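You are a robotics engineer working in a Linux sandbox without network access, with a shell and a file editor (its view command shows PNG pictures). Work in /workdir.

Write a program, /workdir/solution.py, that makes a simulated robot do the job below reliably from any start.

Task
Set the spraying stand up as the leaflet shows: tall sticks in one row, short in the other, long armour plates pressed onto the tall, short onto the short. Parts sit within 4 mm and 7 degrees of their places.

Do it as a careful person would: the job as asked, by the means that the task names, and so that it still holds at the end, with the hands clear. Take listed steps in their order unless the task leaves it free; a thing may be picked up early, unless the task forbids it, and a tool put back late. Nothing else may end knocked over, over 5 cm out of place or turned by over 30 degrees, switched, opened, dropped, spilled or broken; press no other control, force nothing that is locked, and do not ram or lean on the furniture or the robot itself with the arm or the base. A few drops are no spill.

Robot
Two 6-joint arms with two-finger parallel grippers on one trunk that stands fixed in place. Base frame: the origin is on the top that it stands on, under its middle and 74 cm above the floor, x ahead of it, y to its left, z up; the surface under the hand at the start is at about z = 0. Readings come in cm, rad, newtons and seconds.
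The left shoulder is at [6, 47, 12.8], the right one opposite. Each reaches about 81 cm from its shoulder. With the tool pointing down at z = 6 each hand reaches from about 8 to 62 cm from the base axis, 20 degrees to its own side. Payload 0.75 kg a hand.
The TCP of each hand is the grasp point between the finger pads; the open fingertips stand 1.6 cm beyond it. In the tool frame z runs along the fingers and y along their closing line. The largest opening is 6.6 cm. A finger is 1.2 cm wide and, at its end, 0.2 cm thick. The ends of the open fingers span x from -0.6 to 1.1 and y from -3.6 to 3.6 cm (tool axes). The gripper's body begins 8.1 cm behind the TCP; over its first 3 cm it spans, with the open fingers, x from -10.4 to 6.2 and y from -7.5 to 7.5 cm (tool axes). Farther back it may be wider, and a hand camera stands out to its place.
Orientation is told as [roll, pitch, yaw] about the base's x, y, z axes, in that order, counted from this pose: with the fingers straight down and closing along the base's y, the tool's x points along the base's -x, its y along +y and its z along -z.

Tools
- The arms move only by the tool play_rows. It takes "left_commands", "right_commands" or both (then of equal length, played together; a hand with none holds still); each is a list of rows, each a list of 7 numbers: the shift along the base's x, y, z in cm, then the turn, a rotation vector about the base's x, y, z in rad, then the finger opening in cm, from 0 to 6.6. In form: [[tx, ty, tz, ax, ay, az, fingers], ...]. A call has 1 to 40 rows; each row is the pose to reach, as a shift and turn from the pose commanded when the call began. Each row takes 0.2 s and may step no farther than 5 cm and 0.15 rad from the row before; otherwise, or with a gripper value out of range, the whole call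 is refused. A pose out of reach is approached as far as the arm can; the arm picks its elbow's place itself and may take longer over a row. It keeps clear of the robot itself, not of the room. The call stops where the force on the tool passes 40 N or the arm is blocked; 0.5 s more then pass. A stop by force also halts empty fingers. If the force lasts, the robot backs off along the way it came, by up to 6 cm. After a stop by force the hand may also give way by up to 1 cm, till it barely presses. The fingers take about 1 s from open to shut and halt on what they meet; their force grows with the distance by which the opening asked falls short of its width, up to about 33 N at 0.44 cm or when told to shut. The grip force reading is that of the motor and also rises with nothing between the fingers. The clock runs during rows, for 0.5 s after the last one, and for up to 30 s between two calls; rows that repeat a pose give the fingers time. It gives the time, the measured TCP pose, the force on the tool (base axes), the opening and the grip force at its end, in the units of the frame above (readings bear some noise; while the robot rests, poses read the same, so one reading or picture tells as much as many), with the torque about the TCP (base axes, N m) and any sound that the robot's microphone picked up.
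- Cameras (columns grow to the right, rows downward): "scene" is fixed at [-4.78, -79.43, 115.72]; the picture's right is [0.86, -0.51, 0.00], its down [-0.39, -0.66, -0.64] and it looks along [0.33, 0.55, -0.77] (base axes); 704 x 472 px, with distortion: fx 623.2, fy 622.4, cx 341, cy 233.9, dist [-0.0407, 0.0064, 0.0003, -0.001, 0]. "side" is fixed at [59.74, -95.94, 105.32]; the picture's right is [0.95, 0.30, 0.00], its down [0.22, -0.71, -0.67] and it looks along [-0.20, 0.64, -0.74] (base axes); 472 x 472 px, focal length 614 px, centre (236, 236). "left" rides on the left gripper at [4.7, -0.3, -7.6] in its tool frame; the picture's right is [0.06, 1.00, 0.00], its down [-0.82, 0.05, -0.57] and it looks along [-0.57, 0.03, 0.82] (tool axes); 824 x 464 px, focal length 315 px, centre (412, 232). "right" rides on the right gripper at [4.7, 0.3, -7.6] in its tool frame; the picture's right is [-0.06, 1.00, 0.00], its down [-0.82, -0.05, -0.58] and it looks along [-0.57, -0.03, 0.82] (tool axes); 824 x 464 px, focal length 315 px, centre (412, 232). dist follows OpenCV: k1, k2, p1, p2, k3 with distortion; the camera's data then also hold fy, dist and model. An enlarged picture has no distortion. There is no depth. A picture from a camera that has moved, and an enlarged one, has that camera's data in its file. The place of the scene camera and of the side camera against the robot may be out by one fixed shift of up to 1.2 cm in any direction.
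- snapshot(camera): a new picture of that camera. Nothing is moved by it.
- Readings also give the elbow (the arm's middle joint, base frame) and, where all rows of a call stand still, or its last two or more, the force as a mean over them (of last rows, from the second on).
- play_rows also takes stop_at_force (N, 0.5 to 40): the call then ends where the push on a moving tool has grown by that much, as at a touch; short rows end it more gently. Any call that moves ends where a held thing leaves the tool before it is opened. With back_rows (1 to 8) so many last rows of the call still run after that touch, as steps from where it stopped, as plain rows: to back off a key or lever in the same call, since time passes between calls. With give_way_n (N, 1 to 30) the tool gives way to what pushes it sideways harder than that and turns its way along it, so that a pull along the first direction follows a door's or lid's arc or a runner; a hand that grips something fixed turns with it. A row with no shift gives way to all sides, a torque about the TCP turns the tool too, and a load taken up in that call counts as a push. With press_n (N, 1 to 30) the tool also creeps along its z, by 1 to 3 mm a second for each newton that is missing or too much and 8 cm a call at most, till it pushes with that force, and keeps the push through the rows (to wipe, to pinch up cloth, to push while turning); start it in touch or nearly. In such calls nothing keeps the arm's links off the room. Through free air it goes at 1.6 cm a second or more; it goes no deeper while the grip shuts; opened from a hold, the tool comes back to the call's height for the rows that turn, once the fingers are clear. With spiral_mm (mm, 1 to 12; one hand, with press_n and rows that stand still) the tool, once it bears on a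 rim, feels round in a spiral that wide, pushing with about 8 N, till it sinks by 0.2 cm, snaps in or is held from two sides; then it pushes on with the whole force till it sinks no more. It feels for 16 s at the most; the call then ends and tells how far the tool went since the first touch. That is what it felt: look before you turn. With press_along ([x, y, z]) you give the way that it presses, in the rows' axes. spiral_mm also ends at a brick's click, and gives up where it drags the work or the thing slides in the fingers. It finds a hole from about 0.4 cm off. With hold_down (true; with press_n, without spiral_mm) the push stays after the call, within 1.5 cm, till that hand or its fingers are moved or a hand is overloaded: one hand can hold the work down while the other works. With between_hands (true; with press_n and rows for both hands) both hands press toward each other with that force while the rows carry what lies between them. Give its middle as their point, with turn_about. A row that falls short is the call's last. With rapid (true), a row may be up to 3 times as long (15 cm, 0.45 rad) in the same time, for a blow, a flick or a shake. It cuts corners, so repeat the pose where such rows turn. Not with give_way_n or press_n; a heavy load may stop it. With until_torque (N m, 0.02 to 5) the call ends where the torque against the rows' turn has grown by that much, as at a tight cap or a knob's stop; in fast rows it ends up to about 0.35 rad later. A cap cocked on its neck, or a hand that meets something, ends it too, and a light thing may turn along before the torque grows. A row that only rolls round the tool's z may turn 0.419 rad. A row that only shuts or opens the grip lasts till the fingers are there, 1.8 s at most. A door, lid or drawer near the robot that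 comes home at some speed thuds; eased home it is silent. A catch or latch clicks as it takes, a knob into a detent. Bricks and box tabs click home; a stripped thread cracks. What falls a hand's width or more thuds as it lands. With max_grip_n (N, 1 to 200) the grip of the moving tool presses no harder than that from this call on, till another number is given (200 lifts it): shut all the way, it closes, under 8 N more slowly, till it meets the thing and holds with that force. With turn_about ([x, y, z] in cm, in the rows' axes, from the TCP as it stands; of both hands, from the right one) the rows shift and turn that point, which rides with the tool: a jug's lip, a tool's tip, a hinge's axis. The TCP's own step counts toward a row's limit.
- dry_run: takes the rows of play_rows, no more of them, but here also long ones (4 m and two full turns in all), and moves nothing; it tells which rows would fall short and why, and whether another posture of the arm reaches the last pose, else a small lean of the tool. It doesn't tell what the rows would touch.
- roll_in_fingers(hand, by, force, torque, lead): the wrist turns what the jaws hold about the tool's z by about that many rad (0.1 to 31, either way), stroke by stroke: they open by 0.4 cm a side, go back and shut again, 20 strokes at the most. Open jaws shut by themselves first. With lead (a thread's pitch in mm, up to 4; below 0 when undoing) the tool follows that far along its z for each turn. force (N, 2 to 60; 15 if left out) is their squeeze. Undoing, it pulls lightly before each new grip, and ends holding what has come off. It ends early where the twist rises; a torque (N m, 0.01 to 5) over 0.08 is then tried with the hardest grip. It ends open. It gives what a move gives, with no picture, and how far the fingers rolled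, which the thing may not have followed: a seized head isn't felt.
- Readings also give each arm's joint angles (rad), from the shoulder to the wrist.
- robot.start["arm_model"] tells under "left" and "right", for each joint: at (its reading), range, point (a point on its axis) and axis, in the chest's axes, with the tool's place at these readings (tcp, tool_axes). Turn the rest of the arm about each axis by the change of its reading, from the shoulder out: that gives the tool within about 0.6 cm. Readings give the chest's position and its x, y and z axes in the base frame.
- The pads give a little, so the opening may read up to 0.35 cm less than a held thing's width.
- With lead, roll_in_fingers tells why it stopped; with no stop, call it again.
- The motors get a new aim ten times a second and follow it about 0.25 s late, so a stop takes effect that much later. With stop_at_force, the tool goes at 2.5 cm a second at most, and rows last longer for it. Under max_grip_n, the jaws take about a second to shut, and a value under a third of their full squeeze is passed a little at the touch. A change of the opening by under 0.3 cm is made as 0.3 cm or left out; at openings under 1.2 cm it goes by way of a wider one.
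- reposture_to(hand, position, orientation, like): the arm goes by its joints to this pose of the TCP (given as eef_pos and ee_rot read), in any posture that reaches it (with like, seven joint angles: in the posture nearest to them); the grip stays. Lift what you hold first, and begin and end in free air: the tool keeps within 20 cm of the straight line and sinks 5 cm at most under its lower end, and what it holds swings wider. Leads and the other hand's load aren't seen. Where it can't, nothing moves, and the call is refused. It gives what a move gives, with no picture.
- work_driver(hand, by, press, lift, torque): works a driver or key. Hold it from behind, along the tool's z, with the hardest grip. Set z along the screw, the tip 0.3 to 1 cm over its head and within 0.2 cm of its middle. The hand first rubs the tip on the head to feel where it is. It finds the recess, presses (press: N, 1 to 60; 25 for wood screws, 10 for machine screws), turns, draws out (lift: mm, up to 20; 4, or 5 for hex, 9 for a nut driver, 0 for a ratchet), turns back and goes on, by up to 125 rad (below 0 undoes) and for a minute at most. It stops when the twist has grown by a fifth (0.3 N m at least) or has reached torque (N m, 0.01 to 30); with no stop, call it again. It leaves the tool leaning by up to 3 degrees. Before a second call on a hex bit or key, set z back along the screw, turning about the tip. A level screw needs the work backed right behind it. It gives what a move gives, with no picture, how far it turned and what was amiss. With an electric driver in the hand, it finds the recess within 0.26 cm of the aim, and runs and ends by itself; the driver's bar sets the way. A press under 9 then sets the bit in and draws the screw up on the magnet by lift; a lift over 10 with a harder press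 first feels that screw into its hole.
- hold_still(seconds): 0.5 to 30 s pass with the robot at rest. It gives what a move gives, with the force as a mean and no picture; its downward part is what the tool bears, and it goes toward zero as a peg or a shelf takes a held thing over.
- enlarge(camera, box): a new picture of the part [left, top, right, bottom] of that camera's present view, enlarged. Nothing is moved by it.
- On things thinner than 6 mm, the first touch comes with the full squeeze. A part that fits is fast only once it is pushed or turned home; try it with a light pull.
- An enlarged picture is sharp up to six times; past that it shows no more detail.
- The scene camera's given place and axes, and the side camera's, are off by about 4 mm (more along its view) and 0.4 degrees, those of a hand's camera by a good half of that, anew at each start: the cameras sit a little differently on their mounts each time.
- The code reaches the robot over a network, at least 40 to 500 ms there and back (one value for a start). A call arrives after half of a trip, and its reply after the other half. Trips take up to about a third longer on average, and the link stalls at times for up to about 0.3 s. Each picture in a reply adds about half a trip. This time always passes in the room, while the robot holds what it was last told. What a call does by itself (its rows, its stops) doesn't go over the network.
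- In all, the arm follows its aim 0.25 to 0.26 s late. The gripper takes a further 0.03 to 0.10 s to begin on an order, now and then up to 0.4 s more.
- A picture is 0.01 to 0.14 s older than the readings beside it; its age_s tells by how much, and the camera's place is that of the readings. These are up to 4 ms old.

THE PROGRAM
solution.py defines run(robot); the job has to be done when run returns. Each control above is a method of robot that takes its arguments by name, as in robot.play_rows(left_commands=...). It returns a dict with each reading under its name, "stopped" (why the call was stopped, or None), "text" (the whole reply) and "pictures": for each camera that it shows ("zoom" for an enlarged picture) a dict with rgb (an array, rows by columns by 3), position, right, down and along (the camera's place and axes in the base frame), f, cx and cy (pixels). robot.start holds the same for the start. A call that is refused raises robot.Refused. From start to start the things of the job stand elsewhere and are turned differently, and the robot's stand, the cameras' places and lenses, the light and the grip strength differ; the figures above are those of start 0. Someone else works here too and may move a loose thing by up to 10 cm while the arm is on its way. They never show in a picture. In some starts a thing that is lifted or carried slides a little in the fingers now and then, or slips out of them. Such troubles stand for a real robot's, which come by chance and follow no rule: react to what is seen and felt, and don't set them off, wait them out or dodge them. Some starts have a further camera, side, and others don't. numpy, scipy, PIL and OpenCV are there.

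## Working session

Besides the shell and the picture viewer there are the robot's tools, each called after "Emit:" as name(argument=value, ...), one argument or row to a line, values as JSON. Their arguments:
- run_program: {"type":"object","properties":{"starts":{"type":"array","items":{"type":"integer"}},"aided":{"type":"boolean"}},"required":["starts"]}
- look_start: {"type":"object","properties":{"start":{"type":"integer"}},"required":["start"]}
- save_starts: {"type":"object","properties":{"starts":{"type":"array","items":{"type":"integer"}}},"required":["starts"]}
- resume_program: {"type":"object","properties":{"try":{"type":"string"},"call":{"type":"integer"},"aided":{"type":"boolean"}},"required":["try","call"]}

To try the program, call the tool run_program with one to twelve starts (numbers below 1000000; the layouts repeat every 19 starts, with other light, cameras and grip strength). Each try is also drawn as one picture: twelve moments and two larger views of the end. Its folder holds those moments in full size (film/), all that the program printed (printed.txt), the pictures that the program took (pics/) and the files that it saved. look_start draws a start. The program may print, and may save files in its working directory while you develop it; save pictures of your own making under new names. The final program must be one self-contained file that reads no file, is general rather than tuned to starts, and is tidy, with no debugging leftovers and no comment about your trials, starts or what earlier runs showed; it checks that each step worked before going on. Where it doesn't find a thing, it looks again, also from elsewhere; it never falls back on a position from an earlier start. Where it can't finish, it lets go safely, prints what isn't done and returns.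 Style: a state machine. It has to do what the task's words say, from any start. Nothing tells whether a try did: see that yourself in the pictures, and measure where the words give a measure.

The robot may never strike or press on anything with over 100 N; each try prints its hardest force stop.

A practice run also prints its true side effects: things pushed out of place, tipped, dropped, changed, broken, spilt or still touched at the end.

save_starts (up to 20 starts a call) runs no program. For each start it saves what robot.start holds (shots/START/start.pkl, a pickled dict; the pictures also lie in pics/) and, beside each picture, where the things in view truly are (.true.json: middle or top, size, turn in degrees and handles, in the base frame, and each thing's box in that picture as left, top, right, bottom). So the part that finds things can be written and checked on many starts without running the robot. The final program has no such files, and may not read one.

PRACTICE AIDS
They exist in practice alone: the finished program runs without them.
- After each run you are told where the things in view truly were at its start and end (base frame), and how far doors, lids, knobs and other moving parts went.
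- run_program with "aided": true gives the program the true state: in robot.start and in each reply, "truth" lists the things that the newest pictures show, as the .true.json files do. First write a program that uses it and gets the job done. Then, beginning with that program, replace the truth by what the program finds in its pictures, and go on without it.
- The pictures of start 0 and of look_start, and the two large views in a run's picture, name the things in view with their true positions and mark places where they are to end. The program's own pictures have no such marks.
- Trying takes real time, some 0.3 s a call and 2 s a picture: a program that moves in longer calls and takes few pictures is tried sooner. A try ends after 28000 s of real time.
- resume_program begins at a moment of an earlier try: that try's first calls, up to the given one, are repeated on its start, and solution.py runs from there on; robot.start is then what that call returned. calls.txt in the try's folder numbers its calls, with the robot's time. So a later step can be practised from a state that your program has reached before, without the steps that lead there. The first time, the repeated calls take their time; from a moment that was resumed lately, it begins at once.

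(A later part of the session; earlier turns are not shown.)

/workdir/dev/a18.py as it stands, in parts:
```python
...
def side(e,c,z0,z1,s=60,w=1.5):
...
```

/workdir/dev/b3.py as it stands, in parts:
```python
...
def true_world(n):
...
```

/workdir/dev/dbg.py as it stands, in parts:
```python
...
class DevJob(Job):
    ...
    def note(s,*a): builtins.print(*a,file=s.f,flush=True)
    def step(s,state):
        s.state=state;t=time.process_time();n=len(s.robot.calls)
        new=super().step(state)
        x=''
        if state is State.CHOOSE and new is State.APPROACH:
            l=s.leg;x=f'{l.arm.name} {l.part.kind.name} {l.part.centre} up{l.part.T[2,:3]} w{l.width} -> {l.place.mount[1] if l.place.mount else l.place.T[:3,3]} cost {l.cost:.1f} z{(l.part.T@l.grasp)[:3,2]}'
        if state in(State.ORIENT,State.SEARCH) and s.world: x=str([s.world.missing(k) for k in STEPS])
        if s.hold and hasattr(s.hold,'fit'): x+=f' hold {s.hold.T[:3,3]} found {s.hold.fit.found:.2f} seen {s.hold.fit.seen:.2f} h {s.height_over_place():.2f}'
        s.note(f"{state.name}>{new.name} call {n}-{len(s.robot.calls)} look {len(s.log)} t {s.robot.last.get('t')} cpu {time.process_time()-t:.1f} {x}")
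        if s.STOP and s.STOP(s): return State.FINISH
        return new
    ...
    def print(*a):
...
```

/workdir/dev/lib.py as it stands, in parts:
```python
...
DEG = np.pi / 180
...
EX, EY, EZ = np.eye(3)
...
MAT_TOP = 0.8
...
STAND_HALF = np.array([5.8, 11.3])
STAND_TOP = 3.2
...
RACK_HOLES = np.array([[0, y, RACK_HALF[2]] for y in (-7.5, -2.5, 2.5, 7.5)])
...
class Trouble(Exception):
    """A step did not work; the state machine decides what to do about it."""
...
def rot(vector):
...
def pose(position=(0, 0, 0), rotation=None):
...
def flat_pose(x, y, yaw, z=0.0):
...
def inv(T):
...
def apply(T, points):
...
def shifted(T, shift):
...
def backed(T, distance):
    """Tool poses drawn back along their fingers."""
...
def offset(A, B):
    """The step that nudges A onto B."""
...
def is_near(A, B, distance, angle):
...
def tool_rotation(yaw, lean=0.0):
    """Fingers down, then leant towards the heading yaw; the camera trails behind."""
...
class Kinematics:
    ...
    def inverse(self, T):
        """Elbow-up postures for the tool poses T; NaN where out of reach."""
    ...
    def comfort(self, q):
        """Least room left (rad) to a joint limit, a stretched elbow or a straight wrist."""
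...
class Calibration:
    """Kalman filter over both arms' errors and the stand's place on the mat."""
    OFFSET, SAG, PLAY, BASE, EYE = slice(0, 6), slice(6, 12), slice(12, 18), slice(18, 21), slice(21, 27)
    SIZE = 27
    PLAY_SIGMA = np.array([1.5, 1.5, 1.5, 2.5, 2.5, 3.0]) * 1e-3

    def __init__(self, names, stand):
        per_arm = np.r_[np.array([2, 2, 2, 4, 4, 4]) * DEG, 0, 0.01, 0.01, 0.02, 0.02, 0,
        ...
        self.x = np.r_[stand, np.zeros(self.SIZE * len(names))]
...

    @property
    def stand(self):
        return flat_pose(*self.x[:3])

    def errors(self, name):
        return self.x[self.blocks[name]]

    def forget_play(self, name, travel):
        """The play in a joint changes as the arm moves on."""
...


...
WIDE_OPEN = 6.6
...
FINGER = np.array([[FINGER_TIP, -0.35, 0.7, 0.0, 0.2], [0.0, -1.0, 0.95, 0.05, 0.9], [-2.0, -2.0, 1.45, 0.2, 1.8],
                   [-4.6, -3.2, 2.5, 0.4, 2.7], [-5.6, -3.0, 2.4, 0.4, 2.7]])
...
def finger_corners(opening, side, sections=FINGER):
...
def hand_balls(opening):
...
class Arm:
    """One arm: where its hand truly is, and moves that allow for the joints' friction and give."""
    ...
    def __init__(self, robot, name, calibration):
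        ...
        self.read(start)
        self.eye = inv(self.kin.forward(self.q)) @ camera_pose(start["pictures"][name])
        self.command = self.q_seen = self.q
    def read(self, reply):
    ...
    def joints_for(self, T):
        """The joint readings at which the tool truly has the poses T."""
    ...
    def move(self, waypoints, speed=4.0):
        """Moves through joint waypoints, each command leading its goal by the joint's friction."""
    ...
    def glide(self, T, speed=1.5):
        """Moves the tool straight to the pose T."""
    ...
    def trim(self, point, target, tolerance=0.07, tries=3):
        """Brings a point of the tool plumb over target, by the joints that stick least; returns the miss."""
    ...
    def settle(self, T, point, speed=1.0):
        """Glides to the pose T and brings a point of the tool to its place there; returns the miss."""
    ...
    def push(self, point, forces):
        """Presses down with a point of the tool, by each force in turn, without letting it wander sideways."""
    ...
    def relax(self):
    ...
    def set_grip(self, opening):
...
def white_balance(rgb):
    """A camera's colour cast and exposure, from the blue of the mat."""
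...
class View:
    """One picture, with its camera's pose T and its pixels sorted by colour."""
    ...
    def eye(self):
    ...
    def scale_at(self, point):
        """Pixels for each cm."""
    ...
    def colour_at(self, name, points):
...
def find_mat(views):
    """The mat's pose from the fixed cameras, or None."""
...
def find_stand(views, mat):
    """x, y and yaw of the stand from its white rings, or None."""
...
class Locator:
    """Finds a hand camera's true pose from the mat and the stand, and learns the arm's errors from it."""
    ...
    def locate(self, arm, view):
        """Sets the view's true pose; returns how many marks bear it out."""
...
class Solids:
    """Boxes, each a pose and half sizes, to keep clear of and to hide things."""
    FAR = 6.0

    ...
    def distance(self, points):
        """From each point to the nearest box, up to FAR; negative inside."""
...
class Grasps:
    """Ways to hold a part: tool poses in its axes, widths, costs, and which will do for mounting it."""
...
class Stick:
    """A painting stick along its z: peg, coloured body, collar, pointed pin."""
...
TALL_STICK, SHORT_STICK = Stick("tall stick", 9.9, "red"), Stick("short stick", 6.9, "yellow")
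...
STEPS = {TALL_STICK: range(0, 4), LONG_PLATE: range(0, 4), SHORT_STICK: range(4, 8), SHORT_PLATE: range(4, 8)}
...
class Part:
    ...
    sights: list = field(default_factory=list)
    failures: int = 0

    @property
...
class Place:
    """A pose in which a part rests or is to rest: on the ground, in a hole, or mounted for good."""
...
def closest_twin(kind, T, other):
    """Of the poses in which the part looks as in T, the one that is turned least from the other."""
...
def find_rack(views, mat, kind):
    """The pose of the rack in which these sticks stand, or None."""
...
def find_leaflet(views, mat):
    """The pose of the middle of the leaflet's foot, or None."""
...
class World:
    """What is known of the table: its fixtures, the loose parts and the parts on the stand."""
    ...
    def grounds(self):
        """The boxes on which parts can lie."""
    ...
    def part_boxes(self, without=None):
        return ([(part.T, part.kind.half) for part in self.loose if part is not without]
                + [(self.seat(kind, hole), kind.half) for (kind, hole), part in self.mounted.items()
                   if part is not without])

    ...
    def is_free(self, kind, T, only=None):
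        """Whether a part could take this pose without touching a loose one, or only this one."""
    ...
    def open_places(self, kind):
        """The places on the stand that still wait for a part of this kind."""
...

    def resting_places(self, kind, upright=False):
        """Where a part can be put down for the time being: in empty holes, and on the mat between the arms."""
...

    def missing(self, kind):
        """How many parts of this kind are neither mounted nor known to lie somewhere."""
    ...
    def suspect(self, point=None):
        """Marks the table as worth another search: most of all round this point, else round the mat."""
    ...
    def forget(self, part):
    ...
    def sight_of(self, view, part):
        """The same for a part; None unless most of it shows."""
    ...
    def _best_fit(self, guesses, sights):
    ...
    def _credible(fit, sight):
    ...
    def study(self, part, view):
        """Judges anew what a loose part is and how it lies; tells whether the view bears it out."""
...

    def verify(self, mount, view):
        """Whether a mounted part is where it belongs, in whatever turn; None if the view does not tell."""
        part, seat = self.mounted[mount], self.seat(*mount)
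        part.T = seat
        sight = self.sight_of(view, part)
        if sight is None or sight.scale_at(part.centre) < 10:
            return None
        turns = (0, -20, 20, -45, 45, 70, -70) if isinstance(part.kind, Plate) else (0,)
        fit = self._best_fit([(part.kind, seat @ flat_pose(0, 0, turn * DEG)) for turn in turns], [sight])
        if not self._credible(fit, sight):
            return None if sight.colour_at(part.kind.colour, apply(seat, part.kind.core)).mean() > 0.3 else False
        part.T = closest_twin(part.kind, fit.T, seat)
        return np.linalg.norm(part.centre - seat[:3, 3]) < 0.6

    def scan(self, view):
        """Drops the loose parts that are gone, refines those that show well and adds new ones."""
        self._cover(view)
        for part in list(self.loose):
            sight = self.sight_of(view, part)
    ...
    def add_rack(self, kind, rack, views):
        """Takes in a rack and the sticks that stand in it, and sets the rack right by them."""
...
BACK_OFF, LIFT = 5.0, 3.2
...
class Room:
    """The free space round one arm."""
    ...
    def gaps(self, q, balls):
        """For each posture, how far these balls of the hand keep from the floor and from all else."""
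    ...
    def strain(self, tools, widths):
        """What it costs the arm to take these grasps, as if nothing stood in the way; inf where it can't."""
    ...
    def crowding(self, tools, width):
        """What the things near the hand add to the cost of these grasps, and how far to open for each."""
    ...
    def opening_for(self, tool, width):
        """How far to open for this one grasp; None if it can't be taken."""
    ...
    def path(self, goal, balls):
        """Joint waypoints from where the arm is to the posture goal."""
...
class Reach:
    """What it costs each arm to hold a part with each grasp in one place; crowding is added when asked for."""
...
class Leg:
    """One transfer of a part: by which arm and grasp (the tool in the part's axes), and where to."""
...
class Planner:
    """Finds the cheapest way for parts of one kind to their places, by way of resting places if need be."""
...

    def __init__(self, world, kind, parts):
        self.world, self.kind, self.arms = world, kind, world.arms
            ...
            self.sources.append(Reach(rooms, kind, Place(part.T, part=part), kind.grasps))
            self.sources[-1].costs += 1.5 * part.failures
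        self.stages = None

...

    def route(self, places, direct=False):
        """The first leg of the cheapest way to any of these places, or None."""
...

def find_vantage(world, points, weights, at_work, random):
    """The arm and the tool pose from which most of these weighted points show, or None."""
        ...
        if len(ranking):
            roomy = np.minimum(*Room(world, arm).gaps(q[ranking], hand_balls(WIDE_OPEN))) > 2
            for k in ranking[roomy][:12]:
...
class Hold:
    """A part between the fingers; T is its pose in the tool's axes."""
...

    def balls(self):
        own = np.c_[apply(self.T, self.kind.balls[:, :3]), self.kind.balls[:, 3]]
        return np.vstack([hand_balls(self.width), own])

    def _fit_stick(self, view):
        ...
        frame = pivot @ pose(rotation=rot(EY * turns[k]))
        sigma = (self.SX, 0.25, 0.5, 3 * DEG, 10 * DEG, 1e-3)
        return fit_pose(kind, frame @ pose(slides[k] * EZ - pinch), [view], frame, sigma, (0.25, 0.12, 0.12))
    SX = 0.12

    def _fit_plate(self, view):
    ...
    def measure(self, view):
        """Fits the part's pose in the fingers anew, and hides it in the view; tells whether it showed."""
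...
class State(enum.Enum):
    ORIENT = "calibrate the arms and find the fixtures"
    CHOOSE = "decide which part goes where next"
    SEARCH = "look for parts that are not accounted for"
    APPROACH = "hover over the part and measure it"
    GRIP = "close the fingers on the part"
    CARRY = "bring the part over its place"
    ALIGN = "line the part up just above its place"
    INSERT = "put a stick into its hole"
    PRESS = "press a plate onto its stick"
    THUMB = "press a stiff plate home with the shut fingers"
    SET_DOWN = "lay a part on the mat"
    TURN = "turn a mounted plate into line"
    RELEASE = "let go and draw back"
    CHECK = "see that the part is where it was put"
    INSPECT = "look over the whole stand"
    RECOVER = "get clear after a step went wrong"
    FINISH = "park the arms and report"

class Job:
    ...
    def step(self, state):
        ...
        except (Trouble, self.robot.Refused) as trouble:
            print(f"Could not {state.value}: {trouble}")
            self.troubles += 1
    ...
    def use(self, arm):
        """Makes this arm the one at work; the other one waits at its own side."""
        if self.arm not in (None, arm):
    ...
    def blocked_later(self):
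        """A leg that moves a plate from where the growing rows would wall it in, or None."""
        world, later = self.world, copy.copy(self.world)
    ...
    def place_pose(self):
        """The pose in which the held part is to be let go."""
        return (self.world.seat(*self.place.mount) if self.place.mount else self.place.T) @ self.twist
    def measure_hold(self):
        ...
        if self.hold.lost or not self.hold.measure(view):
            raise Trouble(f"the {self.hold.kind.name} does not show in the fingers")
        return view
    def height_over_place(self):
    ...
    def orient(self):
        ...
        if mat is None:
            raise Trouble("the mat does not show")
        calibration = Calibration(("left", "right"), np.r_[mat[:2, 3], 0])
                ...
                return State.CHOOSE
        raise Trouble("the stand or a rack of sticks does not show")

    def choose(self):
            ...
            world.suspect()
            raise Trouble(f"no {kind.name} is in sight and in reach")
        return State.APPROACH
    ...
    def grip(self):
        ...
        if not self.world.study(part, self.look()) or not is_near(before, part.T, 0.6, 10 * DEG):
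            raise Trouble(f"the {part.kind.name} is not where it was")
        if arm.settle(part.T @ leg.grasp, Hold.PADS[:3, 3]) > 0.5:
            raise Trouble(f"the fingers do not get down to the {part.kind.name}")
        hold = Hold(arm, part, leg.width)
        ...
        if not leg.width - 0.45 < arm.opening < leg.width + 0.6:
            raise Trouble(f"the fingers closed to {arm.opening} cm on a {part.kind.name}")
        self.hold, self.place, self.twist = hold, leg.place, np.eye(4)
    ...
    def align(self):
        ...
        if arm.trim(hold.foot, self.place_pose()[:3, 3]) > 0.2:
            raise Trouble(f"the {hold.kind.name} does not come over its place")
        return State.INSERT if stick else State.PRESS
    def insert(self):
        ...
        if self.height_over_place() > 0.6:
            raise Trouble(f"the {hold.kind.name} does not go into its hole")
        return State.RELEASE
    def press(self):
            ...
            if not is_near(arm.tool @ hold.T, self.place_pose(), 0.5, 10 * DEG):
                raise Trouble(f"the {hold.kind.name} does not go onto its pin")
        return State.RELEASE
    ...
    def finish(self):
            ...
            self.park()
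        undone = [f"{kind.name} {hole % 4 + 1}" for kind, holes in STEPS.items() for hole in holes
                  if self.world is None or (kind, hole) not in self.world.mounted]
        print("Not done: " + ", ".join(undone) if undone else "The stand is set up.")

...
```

```bash
cd /workdir/dev; cat b3.py; cat b6.py; head -30 ../v/a1.txt
```

```text
from lv import *
class Fake:
    def __init__(s,n): s.start=pickle.load(open(f'/workdir/shots/{n}/start.pkl','rb'))
def true_world(n):
    T=truth(n);tall=np.mean([t[1] for t in T if t[0]=='tall stick'],0);short=np.mean([t[1] for t in T if t[0]=='short stick'],0)
    m=(tall+short)[:2]/2-[8.65,0];r=Fake(n);cal=Calibration(('left','right'),np.r_[m+[6,0],0]);arms=[Arm(r,h,cal) for h in('left','right')]
    w=World(cal,flat_pose(*m,0),arms);w.racks={TALL_STICK:pose([*tall[:2],1.75]),SHORT_STICK:pose([*short[:2],1.75])}
    w.leaflet=w.mat@pose((17.5,0,0))
    K={k.name:k for k in STEPS}
    for name,c,yaw,tilt,ft in T:
        k=K[name];R=rot(EZ*yaw*DEG);c=c.copy()
        if tilt==90: R=R@rot(EX*90*DEG)
        elif tilt:
            d=c[:2]-m;e=np.abs(d)-MAT_HALF;i=e.argmax();out=np.eye(3)[i]*np.sign(d[i]);R=rot(np.cross(EZ,out)*tilt*DEG)@R
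        elif 'plate' in name: c[2]=ft[0]+.65
        w.loose.append(Part(k,pose(c,R)))
    return w
def park(a): a.q=a.kin.inverse(pose(a.kin.shoulder+(26,0,12),tool_rotation(0,10*DEG)))
def yl(T):
    z=T[:3,2];x=T[:3,0];y=T[:3,1];h=np.arctan2(-y[0],y[1]);d=np.array([np.cos(h),np.sin(h),0]);return f'{h/DEG:.0f}/{np.arctan2(z@d,-z[2])/DEG:.0f}'
if __name__=='__main__':
  for n in map(int,sys.argv[1:]):
    w=true_world(n);print('==',n,w.mat[:2,3]);t0=time.time()
    for a in w.arms: park(a)
    for kind in STEPS:
        target=None;out=[]
        while w.open_places(kind):
            P=Planner(w,kind,[p for p in w.loose if p.kind is kind])
            legs=[(P.route([pl]),pl) for pl in w.open_places(kind) if target in(None,pl.mount)]
            ok=[l for l in legs if l[0]]
            if not ok: out.append('STUCK '+str([p.centre for p in w.loose if p.kind is kind]));break
            leg,pl=max(ok,key=lambda l:l[0].cost);target=pl.mount
            R=Reach([Room(w,leg.arm,leg.part)],kind,leg.place,Grasps([(leg.grasp,leg.width,0,True)]),kind.SETTLING if not(leg.place.mount or leg.place.in_hole) else(0,));R.check(0,0)
            out.append(f"{leg.arm.name[0]}({leg.part.centre[0]:.0f},{leg.part.centre[1]:.0f}){yl(leg.part.T@leg.grasp)}{'L' if leg.width>2 else ''}>{leg.place.mount[1] if leg.place.mount else np.round(leg.place.T[:2,3]).astype(int)}:{yl(R.choices[0,0][0]@leg.grasp) if R.choices[0,0] else None} c{leg.cost:.1f}")
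            if leg.place.mount: w.loose.remove(leg.part);w.mounted[leg.place.mount]=leg.part;target=None
            else: leg.part.T=leg.place.T
        print(' ',' | '.join(out))
    print('  t',round(time.time()-t0))
from lv import *
def track(run,n):
    C=pickle.load(open(f'/workdir/runs/{run}/calls.pkl','rb'));st=pickle.load(open(f'/workdir/shots/{n%19}/start.pkl','rb'));res=[]
    P=lambda r,h:pose(r[h+'_eef_pos'],Rotation.from_euler('xyz',r[h+'_ee_rot']).as_matrix()@tool_rotation(0))
    for h in('left','right'):
        K=Kinematics(st['arm_model'][h],np.array(st['chest position']));cmd=P(st,h);seq=[];prev=K.inverse(cmd)
        for i,(name,k,r) in enumerate(C):
            if name!='play_rows' or h+'_commands' not in k:continue
            if r['stopped']: break
            rows=np.array(k[h+'_commands']);cs=np.array([cmd]+[pose(cmd[:3,3]+row[:3],rot(row[3:6])@cmd[:3,:3]) for row in rows]);cmd=cs[-1]
            q=K.inverse(P(r,h));seq.append((i,cs,prev,q,r[h+'_force']));prev=q
        def off(T,x): T=T.copy();T[...,:3,3]+=x[:3];T[...,:3,:3]=T[...,:3,:3]@rot(x[3:]);return T
        E=np.array([s[1][-1] for s in seq]);Q=np.array([s[3] for s in seq]);g=K.gravity_arms(Q)
        f=lambda x:np.nan_to_num((K.inverse(off(E,x))-Q-g*np.r_[0,x[6:10],0])/[2,9,7,3,3,2]*1000).ravel()
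        x=least_squares(lambda x:f(x[:10]) if 0 else np.nan_to_num((K.inverse(off(E,x[:6]))-Q-g*np.r_[0,x[6:10],0])/[2,9,7,3,3,2]*1000).ravel(),np.zeros(10),loss='soft_l1').x
        print(h,x[:3],x[3:6]/DEG,x[6:]*1000)
        for i,cs,q0,q,F in seq:
            c=K.inverse(off(cs,x[:6]));res.append(dict(i=i,h=h,n=len(cs)-1,c=c,q0=q0,q=q,slack=c[-1]-q-K.gravity_arms(q)*np.r_[0,x[6:10],0],F=F))
    return res
if __name__=='__main__':
  for o in track(sys.argv[1],int(sys.argv[2]))[:50]:
    k=max(0,o['n']-3);print(o['i'],o['h'][0],o['n'],'moved',np.round((o['q']-o['q0'])*1000).astype(int),'lastrow',np.round((o['c'][-1]-o['c'][-2])*1000).astype(int),'slack',np.round(o['slack']*1000,1))
start 0 ['scene', 'right', 'left', 'side'] [33.21, 11.79, 22.5] [34.92, -22.87, 24.94] [-0.01, 0.01, 12.8] [6.0, 47.0, 0.0] [6.0, -47.0, 0.0] [ -4.78 -79.43 115.72] (472, 704, 3) 623.2 (464, 824, 3) 314.8
    long bent armour plate [15.6, -7.0, 0.7] [4.4, 1.8, 1.3] -141.0 0 [0.0, 1.3]
    long bent armour plate [25.6, 23.4, 1.5] [4.4, 1.8, 1.3] 119.0 0 [0.8, 2.1]
    long bent armour plate [35.1, 4.6, 1.5] [4.4, 1.8, 1.3] -14.0 0 [0.8, 2.1]
    long bent armour plate [48.5, 31.5, 1.0] [4.4, 1.8, 1.3] -19.0 30 [0.0, 2.0]
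    short bent armour plate [23.2, -6.7, 1.5] [3.0, 1.8, 1.3] 99.0 0 [0.8, 2.1]
    short bent armour plate [27.6, -32.7, 1.5] [3.0, 1.8, 1.3] 81.0 0 [0.8, 2.1]
    short bent armour plate [38.7, -24.5, 1.5] [3.0, 1.8, 1.3] 83.0 0 [0.8, 2.1]
    short bent armour plate [46.2, -48.2, 1.5] [3.0, 1.8, 1.3] 133.0 0 [0.8, 2.1]
    short painting stick [44.0, -44.0, 4.6] [1.2, 1.2, 6.9] -90.0 0 [1.1, 8.0]
    short painting stick [44.0, -39.0, 4.6] [1.2, 1.2, 6.9] -90.0 0 [1.1, 8.0]
    short painting stick [44.0, -34.0, 4.6] [1.2, 1.2, 6.9] -90.0 0 [1.1, 8.0]
    short painting stick [44.0, -29.0, 4.6] [1.2, 1.2, 6.9] -90.0 0 [1.1, 8.0]
    tall painting stick [44.0, 9.0, 6.1] [1.2, 1.2, 9.9] -90.0 0 [1.1, 11.0]
    tall painting stick [44.0, 14.0, 6.1] [1.2, 1.2, 9.9] -90.0 0 [1.1, 11.0]
    tall painting stick [44.0, 19.0, 6.1] [1.2, 1.2, 9.9] -90.0 0 [1.1, 11.0]
    tall painting stick [44.0, 24.0, 6.1] [1.2, 1.2, 9.9] -90.0 0 [1.1, 11.0]
start 1 ['scene', 'right', 'left', 'side'] [34.58, 6.7, 24.51] [31.23, -16.4, 22.6] [0.01, -0.0, 12.8] [6.0, 47.0, 0.0] [6.0, -47.0, 0.0] [ 61.81 -59.32  79.2 ] (472, 704, 3) 465.9 (464, 824, 3) 314.8
    long bent armour plate [19.0, -15.4, 1.1] [4.4, 1.8, 1.3] -20.0 12 [0.0, 2.3]
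    long bent armour plate [29.9, 9.1, 1.5] [4.4, 1.8, 1.3] 1.0 0 [0.8, 2.1]
    long bent armour plate [36.6, 22.6, 1.5] [4.4, 1.8, 1.3] -140.0 0 [0.8, 2.1]
    long bent armour plate [39.4, 10.6, 1.5] [4.4, 1.8, 1.3] -24.0 0 [0.8, 2.1]
    short bent armour plate [23.0, -36.0, 1.5] [3.0, 1.8, 1.3] 29.0 0 [0.8, 2.1]
    short bent armour plate [23.4, -22.9, 1.5] [3.0, 1.8, 1.3] -75.0 0 [0.8, 2.1]
    short bent armour plate [30.9, -42.6, 1.5] [3.0, 1.8, 1.3] -150.0 0 [0.8, 2.1]
    short bent armour plate [40.9, -22.0, 1.5] [3.0, 1.8, 1.3] 89.0 0 [0.8, 2.1]
    short painting stick [44.0, -39.0, 4.6] [1.2, 1.2, 6.9] -90.0 0 [1.1, 8.0]
    short painting stick [44.0, -34.0, 4.6] [1.2, 1.2, 6.9] -90.0 0 [1.1, 8.0]
    short painting stick [44.0, -29.0, 4.6] [1.2, 1.2, 6.9] -90.0 0 [1.1, 8.0]
    short painting stick [44.0, -24.0, 4.6] [1.2, 1.2, 6.9] -90.0 0 [1.1, 8.0]
```

```bash
cd /workdir/dev; cat > c4.py <<'E'
from b3 import *
w=true_world(0);w.suspect();a=w.arms[0]
print(Room(w,a).gaps(a.q,hand_balls(6.6)),w.unseen.sum(),np.isnan(w.unseen).sum())
q=a.kin.inverse(np.array([pose((35,20,20),tool_rotation(y*DEG,l*DEG)) for y in (0,90,170) for l in(-15,0,30)]));print(Room(w,a).gaps(q,hand_balls(6.6)),a.kin.comfort(q))
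t=time.time();print(find_vantage(w,w.cells,w.unseen+1e-6,a,np.random.default_rng(0)),time.time()-t)
E
python3 c4.py
```

```text
(np.float64(2.0), np.float64(2.0)) 653.9437631447668 0
(array([2., 2., 2., 2., 2., 2., 2., 2., 2.]), array([2.  , 2.  , 2.  , 2.  , 2.  , 1.63, 2.  , 2.  , 0.63])) [0.45 0.69 0.85 0.88 0.69 0.25 0.6  0.49 0.16]
None 0.04274463653564453
```

```bash
cd /workdir && python3 - <<'E'
def sub(p,*pairs):
    s=open(p).read()
    for a,b in zip(pairs[::2],pairs[1::2]):
        assert s.count(a)==1,(p,a,s.count(a))
        s=s.replace(a,b)
    open(p,'w').write(s)
sub('src/50_things.py','FAR = 6.0','FAR = 7.0','''    failures: int = 0
''','''    failures: float = 0
    home: bool = False
''')
sub('src/80_hold.py','(self.SX, 0.25','(0.2, 0.25','    SX = 0.12\n','',
'''    def balls(self):
        own = np.c_[apply(self.T, self.kind.balls[:, :3]), self.kind.balls[:, 3]]
        return np.vstack([hand_balls(self.width), own])
''','''    @property
    def pose(self):
        return self.arm.tool @ self.T

    def balls(self):
        own = np.c_[apply(self.T, self.kind.balls[:, :3]), self.kind.balls[:, 3]]
        return np.vstack([hand_balls(self.width), own])
''')
sub('src/20_kin.py','''    def forget_play(''','''    def loosen_stand(self):
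        """A push may shift the stand within its cleats."""
        self.P[:3, :3] += np.diag([0.06, 0.06, 0.25 * DEG]) ** 2

    def forget_play(''')
sub('src/70_plan.py','''    def __init__(self, world, kind, parts):''','''    def __init__(self, world, kind, parts, random):''',
'''            self.sources[-1].costs += 1.5 * part.failures
''','''            self.sources[-1].costs += part.failures * random.uniform(0.7, 2.3, self.sources[-1].costs.shape)
''',
'''    def route(self, places, direct=False):''','''    def route(self, places, direct=False):''',
"hand_balls(WIDE_OPEN))) > 2","hand_balls(WIDE_OPEN))) > 1.8",
'''def find_vantage(''','''def find_handle(world, part, T, random):
    """A leg that takes a mounted plate by its sides as if it had the pose T, or None."""
    grasps, place = part.kind.grasps, Place(T, in_hole=True)
    reach = Reach([Room(world, arm, part) for arm in world.arms], part.kind, place, grasps)
    extras = grasps.costs + part.failures * random.uniform(0, 0.7, reach.best.shape)
    while True:
        arm, grasp = np.unravel_index(np.argmin(reach.best + extras), extras.shape)
        if np.isinf(reach.best[arm, grasp]):
            return None
        if reach.check(arm, grasp):
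            taken, opening = reach.choices[arm, grasp]
            return Leg(reach.best[arm, grasp], world.arms[arm], part, inv(T) @ taken @ grasps.tools[grasp],
                       grasps.widths[grasp], opening, place)


def find_drop(world, hold):
    """A tool pose that brings a part, however it is held, down on a free spot of the mat; or None."""
    turns = np.array([pose(rotation=tool_rotation(yaw * DEG, lean * DEG))
                      for yaw in range(0, 360, 30) for lean in range(-50, 51, 10)])
    balls = hold.balls()
    lowest = (turns[:, 2, :3] @ balls[:, :3].T - balls[:, 3]).min(1)
    middles = turns[:, :3, :3] @ hold.T[:3, 3]
    room, best = Room(world, hold.arm), (np.inf, None)
    for spot in world.free_spots(hold.kind):
        tools = shifted(turns, np.c_[spot[:2] - middles[:, :2], MAT_TOP + 0.15 - lowest])
        costs = room.strain(tools, hold.width) + 3 * (middles[:, 2] - lowest)
        usable = np.flatnonzero(np.isfinite(costs))
        if len(usable):
            costs[usable] += room.crowding(tools[usable], hold.width)[0]
            best = min(best, (costs.min(), tools[costs.argmin()]), key=lambda entry: entry[0])
    return best[1]


def find_vantage(''')
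s=open('src/60_world.py').read()
a=s.index('    def resting_places');b=s.index('    def missing')
s=s[:a]+'''    def free_spots(self, kind):
        """A few points on the mat, between the arms, with room round them for a part."""
        spots = apply(self.mat, [(x, y, MAT_TOP + 1) for x in (-11, -8, -5) for y in np.arange(-20, 21, 2.5)])
        room = Solids(self.grounds()[2:] + self.part_boxes()).distance(spots) - kind.half.max()
        merit = np.where(room > 1.2, np.minimum(room, 3.5) - 0.25 * np.abs(spots[:, 1]), -np.inf)
        for _ in range(3):
            if np.isfinite(merit.max()):
                spot = spots[merit.argmax()]
                merit[np.linalg.norm(spots - spot, axis=1) < 4.5] = -np.inf
                yield spot

    def resting_places(self, kind, upright=False):
        """Where a part can be put down for the time being: in empty holes and on the mat."""
        places = []
        if isinstance(kind, Stick):
            holes = [pose(hole + kind.seat * EZ) for rack in self.racks.values() for hole in apply(rack, RACK_HOLES)]
            holes += [place.T for place in self.open_places(kind)]
            places += [Place(T, in_hole=True) for T in holes if self.is_free(kind, T)]
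        places += [Place(pose((*spot[:2], MAT_TOP + np.abs(rest[2]) @ kind.half), rot(EZ * yaw * DEG) @ rest))
                   for spot in self.free_spots(kind) for rest in kind.RESTS
                   for yaw in range(0, 180 if rest[2, 2] > 0.9 else 360, 30)]
        places.sort(key=lambda place: place.T[2, 2] < 0.9)
        return [place for place in places if place.T[2, 2] > 0.9 or not upright]

    def skew(self, mount):
        """By how much a mounted part was last seen turned out of line."""
        return offset(self.seat(*mount), self.mounted[mount].T)[5]

'''+s[b:]
s=s.replace('''        part.T = seat
        sight = self.sight_of(view, part)
''','''        part.T = seat @ flat_pose(0, 0, self.skew(mount))
        sight = self.sight_of(view, part)
''')
s=s.replace('''                + [(self.seat(kind, hole), kind.half) for (kind, hole), part in self.mounted.items()
                   if part is not without])''','''                + [(part.T, part.kind.half) for part in self.mounted.values() if part is not without])''')
s=s.replace('''        return ([(part.T, part.kind.half) for part in self.loose if part is not without]
                + [(part.T, part.kind.half) for part in self.mounted.values() if part is not without])''','''        return [(part.T, part.kind.half) for part in [*self.loose, *self.mounted.values()] if part is not without]''')
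open('src/60_world.py','w').write(s)
E
cat > src/90_job.py <<'E'
# -------------------------------------------------------- the state machine

class State(enum.Enum):
    ORIENT = "calibrate the arms and find the fixtures"
    CHOOSE = "decide which part goes where next"
    SEARCH = "look for parts that are not accounted for"
    APPROACH = "hover over the part and measure it"
    GRIP = "close the fingers on the part"
    CARRY = "bring the part over its place"
    ALIGN = "line the part up just above its place"
    INSERT = "put a stick into its hole"
    PRESS = "press a plate onto its stick"
    SET_DOWN = "lay a part on the mat"
    LAY_ASIDE = "get rid of a part that is held badly"
    RELEASE = "let go and draw back"
    CHECK = "see that the part is where it was put"
    THUMB = "press a stiff plate home with the shut fingers"
    TURN = "turn a mounted plate into line"
    INSPECT = "look over the whole stand"
    RECOVER = "get clear after a step went wrong"
    FINISH = "park the arms and report"


class Job:
    # Tool poses for the first looks, for the left arm: offset from the mat's middle, yaw and lean in degrees.
    SURVEY = [((0, 37, 25), -90, -10), ((-8, 25, 22), 0, -15), ((-10, 20, 20), -180, -5),
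              ((4, 17, 20), -70, 5), ((-6, 22, 17), -45, 20), ((6, 32, 20), 40, 0)]
    MAX_TROUBLES, MAX_SEARCHES, MAX_INSPECTIONS, MAX_STATES = 40, 14, 16, 1200
    MAX_FAILURES = 5
    SKEW_TOLERANCE = 3.5 * DEG

    def __init__(self, robot):
        self.robot = robot
        self.random = np.random.default_rng(0)
        self.balance = {name: white_balance(picture["rgb"]) for name, picture in robot.start["pictures"].items()}
        self.world = self.locator = self.arm = None
        self.leg = self.hold = self.place = self.goal = None
        self.twist, self.opening = np.eye(4), WIDE_OPEN
        self.troubles = self.searches = self.inspections = 0
        self.cleared, self.inspected = set(), set()

    def run(self):
        state = State.ORIENT
        for _ in range(self.MAX_STATES):
            state = self.step(state)
            if state is State.FINISH or self.troubles > self.MAX_TROUBLES:
                break
        if self.hold:
            self.step(State.LAY_ASIDE)
        self.step(State.FINISH)

    def step(self, state):
        try:
            return getattr(self, state.name.lower())()
        except (Trouble, self.robot.Refused) as trouble:
            print(f"Could not {state.value}: {trouble}")
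            self.troubles += 1
            return State.FINISH if state is State.ORIENT else State.RECOVER

    # Looking and moving

    def look(self):
        name = self.arm.name
        picture = self.robot.snapshot(camera=name)["pictures"][name]
        if self.balance[name] is None:
            self.balance[name] = white_balance(picture["rgb"])
        view = View(picture, self.balance["scene"] if self.balance[name] is None else self.balance[name])
        view.marks = self.locator.locate(self.arm, view)
        return view

    def travel(self, T, opening=None):
        arm = self.arm
        balls = self.hold.balls() if self.hold else hand_balls(max(arm.opening, opening))
        waypoints = Room(self.world, arm).path(arm.joints_for(T), balls)
        arm.grip = arm.grip if self.hold else opening
        arm.move(waypoints)

    def park(self):
        self.travel(pose(self.arm.kin.shoulder + (27, 0, 11), tool_rotation(0, 10 * DEG)), self.arm.grip)

    def use(self, arm):
        """Makes this arm the one at work; the other one waits at its own side."""
        if self.arm not in (None, arm):
            self.park()
        self.arm = arm

    def look_at(self, points, weights):
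        vantage = find_vantage(self.world, points, weights, self.arm, self.random)
        if vantage is None:
            raise Trouble("no arm can get a view")
        self.use(vantage[0])
        self.travel(vantage[1], WIDE_OPEN)
        return self.look()

    def survey(self, arm, jitter):
        self.use(arm)
        views = []
        for shift, yaw, lean in self.SURVEY:
            position = self.world.mat[:3, 3] + np.multiply(shift, (1, arm.side, 1))
            position[:2] += self.random.uniform(-jitter, jitter, 2)
            self.travel(pose(position, tool_rotation(yaw * arm.side * DEG, lean * DEG)), WIDE_OPEN)
            views.append(self.look())
        return [view for view in views if view.marks]

    def find_racks_and_leaflet(self, views):
        """Seeks them in these views; tells whether both racks are known now."""
        world = self.world
        for kind in (TALL_STICK, SHORT_STICK):
            rack = None if kind in world.racks else find_rack(views, world.mat, kind)
            if rack is not None:
                world.add_rack(kind, rack, views)
        world.leaflet = find_leaflet(views, world.mat)
        return len(world.racks) == 2

    def measure_hold(self):
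        view = self.look()
        if self.hold.lost or not self.hold.measure(view):
            raise Trouble(f"the {self.hold.kind.name} does not show in the fingers")
        return view

    def place_pose(self):
        """The pose in which the held part is to be let go."""
        return (self.world.seat(*self.place.mount) if self.place.mount else self.place.T) @ self.twist

    def miss(self):
        """How far the held part's foot is beside its place, and how far above it."""
        gap = apply(self.arm.tool, self.hold.foot) - apply(self.place_pose(), -self.hold.kind.half * EZ)
        return np.linalg.norm(gap[:2]), gap[2]

    def lower_to(self, height):
        """Lowers the held part, as it is turned now, till its foot is this high over its place."""
        target = apply(self.place_pose(), (height - self.hold.kind.half[2]) * EZ)
        self.arm.glide(shifted(self.arm.tool, target - apply(self.arm.tool, self.hold.foot)), speed=0.5)

    def reach_mounted(self, T):
        """Hovers over the mounted plate in question as if it had the pose T; returns the leg that grips it so."""
        part = self.world.mounted[self.place.mount]
        part.failures += 1
        self.inspected.clear()
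        leg = find_handle(self.world, part, T, self.random)
        if leg is None:
            raise Trouble(f"the {part.kind.name} is out of reach")
        self.use(leg.arm)
        self.travel(backed(T @ leg.grasp, BACK_OFF), leg.opening)
        self.look()
        return leg

    # Choosing

    def planner(self, kind, parts, world=None):
        return Planner(world or self.world, kind, parts, self.random)

    def blocked_later(self):
        """A leg that moves a plate from where the growing rows would wall it in, or None."""
        world, later = self.world, copy.copy(self.world)
        stand = Solids([(world.calibration.stand, (*STAND_HALF, STAND_TOP))])
        for part in world.loose:
            kind, earlier = part.kind, list(STEPS)[:list(STEPS).index(part.kind)]
            pending = {place.mount: Part(other, place.T) for other in earlier for place in world.open_places(other)}
            if isinstance(kind, Stick) or not pending or part in self.cleared or stand.distance(part.centre) > 5.9:
                continue
            later.loose = [other for other in world.loose if other.kind not in earlier]
            later.mounted = {**world.mounted, **pending}
            now, then = (self.planner(kind, [part], state).route(state.resting_places(kind), direct=True)
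                         for state in (world, later))
            if now and (then is None or then.cost > now.cost + 1.5) and part.failures < 3:
                return self.planner(kind, [part]).route(world.resting_places(kind, upright=True)) or now
            self.cleared.add(part)
        return None

    def next_leg(self, kind):
        """The next leg towards the place that is begun or, else, the one that is hardest to fill."""
        world = self.world
        parts = [part for part in world.loose if part.kind is kind and part.failures < self.MAX_FAILURES]
        planner = self.planner(kind, parts)
        places = [place for place in world.open_places(kind) if world.is_free(kind, place.T)]
        for choice in ([place for place in places if place.mount == self.goal], places):
            routes = [(leg, place) for place in choice for leg in [planner.route([place])] if leg]
            if routes:
                leg, place = max(routes, key=lambda route: route[0].cost)
                self.goal = place.mount
                return leg
        for part in world.loose:
            if not all(world.is_free(kind, place.T, only=part) for place in world.open_places(kind)):
                return self.planner(part.kind, [part]).route(world.resting_places(part.kind))
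        return None

    def touch_up(self):
        """The state that sets right a mounted plate which is not home or not in line, or None."""
        for mount, part in self.world.mounted.items():
            if isinstance(part.kind, Plate) and part.failures < self.MAX_FAILURES:
                self.place = Place(self.world.seat(*mount), mount=mount)
                if not part.home and part.failures < 2:
                    return State.THUMB
                if abs(self.world.skew(mount)) > self.SKEW_TOLERANCE:
                    return State.TURN
        return None

    # States

    def orient(self):
        pictures = self.robot.start["pictures"]
        fixed = [name for name in ("scene", "side") if self.balance.get(name) is not None]
        mat = find_mat([View(pictures[name], self.balance[name]) for name in fixed]) if fixed else None
        if mat is None:
            raise Trouble("the mat does not show")
        calibration = Calibration(("left", "right"), np.r_[mat[:2, 3], 0])
        arms = [Arm(self.robot, name, calibration) for name in ("left", "right")]
        self.world, self.locator, self.arm = World(calibration, mat, arms), Locator(calibration, mat), arms[1]
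        views = {arm: [] for arm in arms}
        for turn, arm in enumerate(3 * arms):
            views[arm] = views[arm][-3:] + self.survey(arm, 3.0 * (turn > 1))
            seen = sum(views.values(), [])
            stand = find_stand(seen, mat) if seen and not self.locator.stand_known else None
            if stand is not None:
                calibration.x[:3], self.locator.stand_known = stand, True
            if self.locator.stand_known and min(map(len, views.values())) >= 3 and self.find_racks_and_leaflet(seen):
                self.world.suspect()
                for view in seen:
                    self.world.scan(view)
                return State.CHOOSE
        raise Trouble("the stand or a rack of sticks does not show")

    def choose(self):
        world = self.world
        kind = next((kind for kind in STEPS if world.open_places(kind)), None)
        state = self.touch_up()
        if state or kind is None:
            return state or State.INSPECT
        if any(world.missing(kind) > 0 for kind in STEPS) and self.searches < self.MAX_SEARCHES:
            return State.SEARCH
        self.leg = self.blocked_later() or self.next_leg(kind)
        if self.leg is None:
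            self.searches, self.troubles = 0, self.troubles + 5
            world.loose = [part for part in world.loose if part.kind is not kind]
            world.suspect()
            raise Trouble(f"no {kind.name} is in sight and in reach")
        return State.APPROACH

    def search(self):
        world = self.world
        self.searches += 1
        doubtful = [part.centre + 0.7 * EZ for part in world.loose if isinstance(part.kind, Plate)
                    and max((sight.scale_at(part.centre) for sight in part.sights), default=0) < 12]
        world.scan(self.look_at(np.vstack([world.cells, *doubtful]), np.r_[world.unseen + 1e-6, [3.0] * len(doubtful)]))
        if all(world.missing(kind) <= 0 for kind in STEPS):
            self.searches = 0
        return State.CHOOSE

    def approach(self):
        leg, world = self.leg, self.world
        part, kind = leg.part, leg.part.kind
        part.failures += 0.4
        self.inspected.clear()
        self.use(leg.arm)
        for _ in range(3):
            hover = backed(part.T @ leg.grasp, BACK_OFF)
            self.travel(hover, leg.opening)
            view = self.look()
            if not world.study(part, view):
                world.forget(part)
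            world.scan(view)
            leg.opening = Room(world, self.arm, part).opening_for(part.T @ leg.grasp, leg.width)
            if part not in world.loose or part.kind is not kind or leg.opening is None:
                break
            if is_near(hover, backed(part.T @ leg.grasp, BACK_OFF), 1.0, 8 * DEG):
                return State.GRIP
        return State.CHOOSE

    def grip(self):
        leg, arm, part = self.leg, self.arm, self.leg.part
        part.failures += 0.6
        arm.grip, before = leg.opening, part.T
        arm.glide(backed(part.T @ leg.grasp, 2.2))
        if not self.world.study(part, self.look()) or not is_near(before, part.T, 0.6, 10 * DEG):
            raise Trouble(f"the {part.kind.name} is not where it was")
        if arm.settle(part.T @ leg.grasp, Hold.PADS[:3, 3]) > 0.5:
            raise Trouble(f"the fingers do not get down to the {part.kind.name}")
        hold = Hold(arm, part, leg.width)
        arm.set_grip(0)
        if not leg.width - 0.45 < arm.opening < leg.width + 0.6:
            raise Trouble(f"the fingers closed to {arm.opening} cm on a {part.kind.name}")
        self.hold, self.place, self.twist = hold, leg.place, np.eye(4)
        self.world.loose.remove(part)
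        arm.glide(shifted(arm.tool, LIFT * EZ), speed=1.0)
        return State.CARRY

    def carry(self):
        hold, world = self.hold, self.world
        hold.attempts += 1
        if hold.attempts > 9:
            return State.LAY_ASIDE
        self.measure_hold()
        room, grasps = Room(world, self.arm), Grasps([(inv(hold.T), hold.width, 0.0, hold.firm)])
        places = []
        if hold.attempts <= 6:
            places = [self.place] + (world.open_places(hold.kind) if self.place.mount else [])
        for place in places + world.resting_places(hold.kind):
            on_mat = not (place.mount or place.in_hole)
            reach = Reach([room], hold.kind, place, grasps, hold.kind.SETTLING if on_mat else (0,))
            reach.check(0, 0)
            if np.isfinite(reach.best[0, 0]) and world.is_free(hold.kind, place.T):
                chosen, self.opening = reach.choices[0, 0]
                self.place, self.twist = place, inv(place.T) @ chosen
                self.travel(shifted(chosen @ inv(hold.T), LIFT * EZ))
                return State.ALIGN
        return State.LAY_ASIDE

    def align(self):
        hold, arm, place = self.hold, self.arm, self.place
        before = hold.T
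        self.world.scan(self.measure_hold())
        if not is_near(before, hold.T, 0.8, 8 * DEG) or not self.world.is_free(hold.kind, place.T):
            return State.CARRY
        if not (place.mount or place.in_hole):
            return State.SET_DOWN
        stick = isinstance(hold.kind, Stick)
        gap = 0.5 + (Stick.PEG if stick else Stick.PIN)
        arm.glide(shifted(self.place_pose() @ inv(hold.T), gap * EZ), speed=1.0)
        for _ in range(3):
            self.measure_hold()
            if self.miss()[0] < 0.12:
                return State.INSERT if stick else State.PRESS
            arm.trim(hold.foot, self.place_pose()[:3, 3])
        raise Trouble(f"the {hold.kind.name} does not come over its place")

    def insert(self):
        hold, arm = self.hold, self.arm
        self.world.calibration.loosen_stand()
        self.lower_to(Stick.PEG - 0.7)
        self.measure_hold()
        if self.miss()[0] > 0.35:
            raise Trouble(f"the {hold.kind.name} misses its hole")
        self.lower_to(0.1)
        for _ in arm.push(hold.foot, (3, 6)):
            if self.miss()[1] < 0.05:
                break
        arm.relax()
        self.measure_hold()
        aside, height = self.miss()
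        if aside > 0.45 or height > 0.6:
            raise Trouble(f"the {hold.kind.name} does not go into its hole")
        return State.RELEASE

    def press(self):
        hold, arm = self.hold, self.arm
        self.world.calibration.loosen_stand()
        snaps = arm.snaps
        self.lower_to(0.3)
        for force in arm.push(hold.foot, (3, 6, 9, 12, 14, 16, 18, 20, 22, 24, 26)):
            height = self.miss()[1]
            if arm.snaps > snaps or height < -0.45 or (force >= 6 and height > 0.65):
                break
        arm.relax()
        hold.part.home = arm.snaps > snaps
        if not hold.part.home:
            self.measure_hold()
            if not is_near(hold.pose, self.place_pose(), 0.5, 10 * DEG):
                raise Trouble(f"the {hold.kind.name} does not go onto its pin")
        return State.RELEASE

    def set_down(self):
        self.arm.settle(shifted(self.place_pose() @ inv(self.hold.T), 0.08 * EZ), self.hold.T[:3, 3])
        return State.RELEASE

    def lay_aside(self):
        arm, hold = self.arm, self.hold
        tool = find_drop(self.world, hold)
        if tool is None:
            raise Trouble("there is no free spot on the mat")
        self.travel(shifted(tool, LIFT * EZ))
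        self.look()
        arm.settle(tool, hold.T[:3, 3])
        arm.set_grip(arm.opening + 1.5)
        self.hold, self.searches = None, 0
        self.world.suspect(hold.pose[:3, 3])
        arm.glide(backed(arm.tool, BACK_OFF))
        self.world.scan(self.look())
        return State.CHOOSE

    def release(self):
        arm, part, place = self.arm, self.hold.part, self.place
        arm.set_grip(self.opening)
        self.hold, part.T, part.sights, part.failures = None, place.T, [], 0
        if place.mount:
            self.world.mounted[place.mount] = part
        else:
            self.world.loose.append(part)
        arm.glide(backed(arm.tool, BACK_OFF))
        return State.CHECK

    def check(self):
        view = self.look()
        if self.place.mount:
            self.world.verify(self.place.mount, view)
        self.world.scan(view)
        return State.CHOOSE

    def thumb(self):
        mount = self.place.mount
        part = self.world.mounted[mount]
        leg = self.reach_mounted(self.place.T)
        arm, snaps = self.arm, self.arm.snaps
        arm.set_grip(0)
        tool = self.world.seat(*mount) @ leg.grasp
        tip = min(finger_corners(0, 1, FINGER[:1])[::2], key=lambda corner: apply(tool, corner)[2])
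        tool = shifted(tool, apply(self.world.seat(*mount), part.kind.half * EZ) - apply(tool, tip))
        if arm.settle(shifted(tool, 0.7 * EZ), tip) > 0.3:
            raise Trouble(f"the fingers do not come over the {part.kind.name}")
        arm.glide(shifted(tool, 0.2 * EZ), speed=0.5)
        for _ in arm.push(tip, range(4, 37, 4)):
            if arm.snaps > snaps or apply(arm.tool, tip)[2] < apply(tool, tip)[2] - 0.6:
                break
        arm.relax()
        part.home = arm.snaps > snaps
        arm.glide(shifted(backed(arm.tool, BACK_OFF - 2), EZ))
        arm.set_grip(WIDE_OPEN)
        return State.CHECK

    def turn(self):
        """Fingers that shut on a plate's sides turn it, with its stick, into line with themselves."""
        mount = self.place.mount
        skew = self.world.skew(mount)
        twist = flat_pose(0, 0, skew - np.clip(skew, -20 * DEG, 20 * DEG))
        leg = self.reach_mounted(self.place.T @ twist)
        arm, aim = self.arm, self.world.seat(*mount) @ twist
        arm.glide(backed(aim @ leg.grasp, 2.2))
        if arm.settle(aim @ leg.grasp, Hold.PADS[:3, 3]) > 0.3:
            raise Trouble(f"the fingers do not get round the {leg.part.kind.name}")
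        arm.set_grip(0)
        arm.set_grip(leg.opening)
        leg.part.T = aim
        arm.glide(backed(arm.tool, BACK_OFF))
        return State.CHECK

    def inspect(self):
        world = self.world
        waiting = [mount for mount in world.mounted if isinstance(mount[0], Plate) and mount not in self.inspected]
        if not waiting or self.inspections >= self.MAX_INSPECTIONS:
            return State.FINISH
        self.inspections += 1
        view = self.look_at(np.array([world.seat(*mount)[:3, 3] + 0.8 * EZ for mount in waiting]), np.ones(len(waiting)))
        self.inspected.update(mount for mount in waiting if world.verify(mount, view))
        return State.CHOOSE

    def recover(self):
        arm, hold = self.arm, self.hold
        if hold and not hold.lost:
            aside, height = self.miss()
            if aside < 2 and height < LIFT - 0.5:
                arm.glide(shifted(arm.tool, (LIFT - max(height, 0)) * EZ), speed=1.0)
            return State.CARRY
        if hold:
            self.hold, self.searches = None, 0
            self.world.suspect(arm.tool[:3, 3])
        arm.set_grip(max(arm.opening + 1.0, 3.0))
        if np.minimum(*Room(self.world, arm).gaps(arm.q, hand_balls(arm.opening))) < 1.5:
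            arm.glide(backed(arm.tool, 4.0))
        self.world.scan(self.look())
        return State.CHOOSE

    def finish(self):
        mounted = self.world.mounted if self.world else {}
        undone = [f"{kind.name} {hole % 4 + 1}" for kind, holes in STEPS.items() for hole in holes
                  if (kind, hole) not in mounted or (isinstance(kind, Plate) and not (
                      mounted[kind, hole].home and abs(self.world.skew((kind, hole))) < 7 * DEG))]
        print("Not done: " + ", ".join(undone) if undone else "The stand is set up.")
        if self.arm:
            self.park()
        return State.FINISH


def run(robot):
    Job(robot).run()


E
python3 - <<'E'
def sub(p,*pairs):
    s=open(p).read()
    for a,b in zip(pairs[::2],pairs[1::2]):
        assert s.count(a)==1,(p,a,s.count(a))
        s=s.replace(a,b)
    open(p,'w').write(s)
s=open('/workdir/src/60_world.py').read()
a=s.index('    def verify');b=s.index('    def scan')
s=s[:a]+'''    def verify(self, mount, view):
        """Whether the view shows a mounted part at its place; one that is plainly not there is struck off."""
        part, seat = self.mounted[mount], self.seat(*mount)
        part.T = seat @ flat_pose(0, 0, self.skew(mount))
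        sight = self.sight_of(view, part)
        if sight is None or sight.scale_at(part.centre) < 10:
            return False
        turns = (0, -20, 20, -45, 45, 70, -70) if isinstance(part.kind, Plate) else (0,)
        fit = self._best_fit([(part.kind, seat @ flat_pose(0, 0, turn * DEG)) for turn in turns], [sight])
        if self._credible(fit, sight) and np.linalg.norm(fit.T[:3, 3] - seat[:3, 3]) < 0.7:
            part.T = closest_twin(part.kind, fit.T, seat)
            return True
        if sight.colour_at(part.kind.colour, apply(seat, part.kind.core)).mean() < 0.3:
            del self.mounted[mount]
            self.suspect(part.centre)
        return False

'''+s[b:]
open('/workdir/src/60_world.py','w').write(s)
sub('/workdir/dev/dbg.py',"h {s.height_over_place():.2f}'","miss {np.array(s.miss())}'",
"        s.note(f\"{state.name}>","        if state is State.CHECK and s.place.mount in s.world.mounted: x=str(offset(s.world.seat(*s.place.mount),s.world.mounted[s.place.mount].T)*[1,1,1,57,57,57])+str(s.world.mounted[s.place.mount].home)\n        s.note(f\"{state.name}>")
E
cd /workdir; dev/build.sh dev/dbg.py dev/stop.py; cat dev/stop.py; python3 -m pyflakes dev/lib.py 2>&1 | head
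```

```text
Job.MAX_TROUBLES=5
python3.13: No module named pyflakes
```

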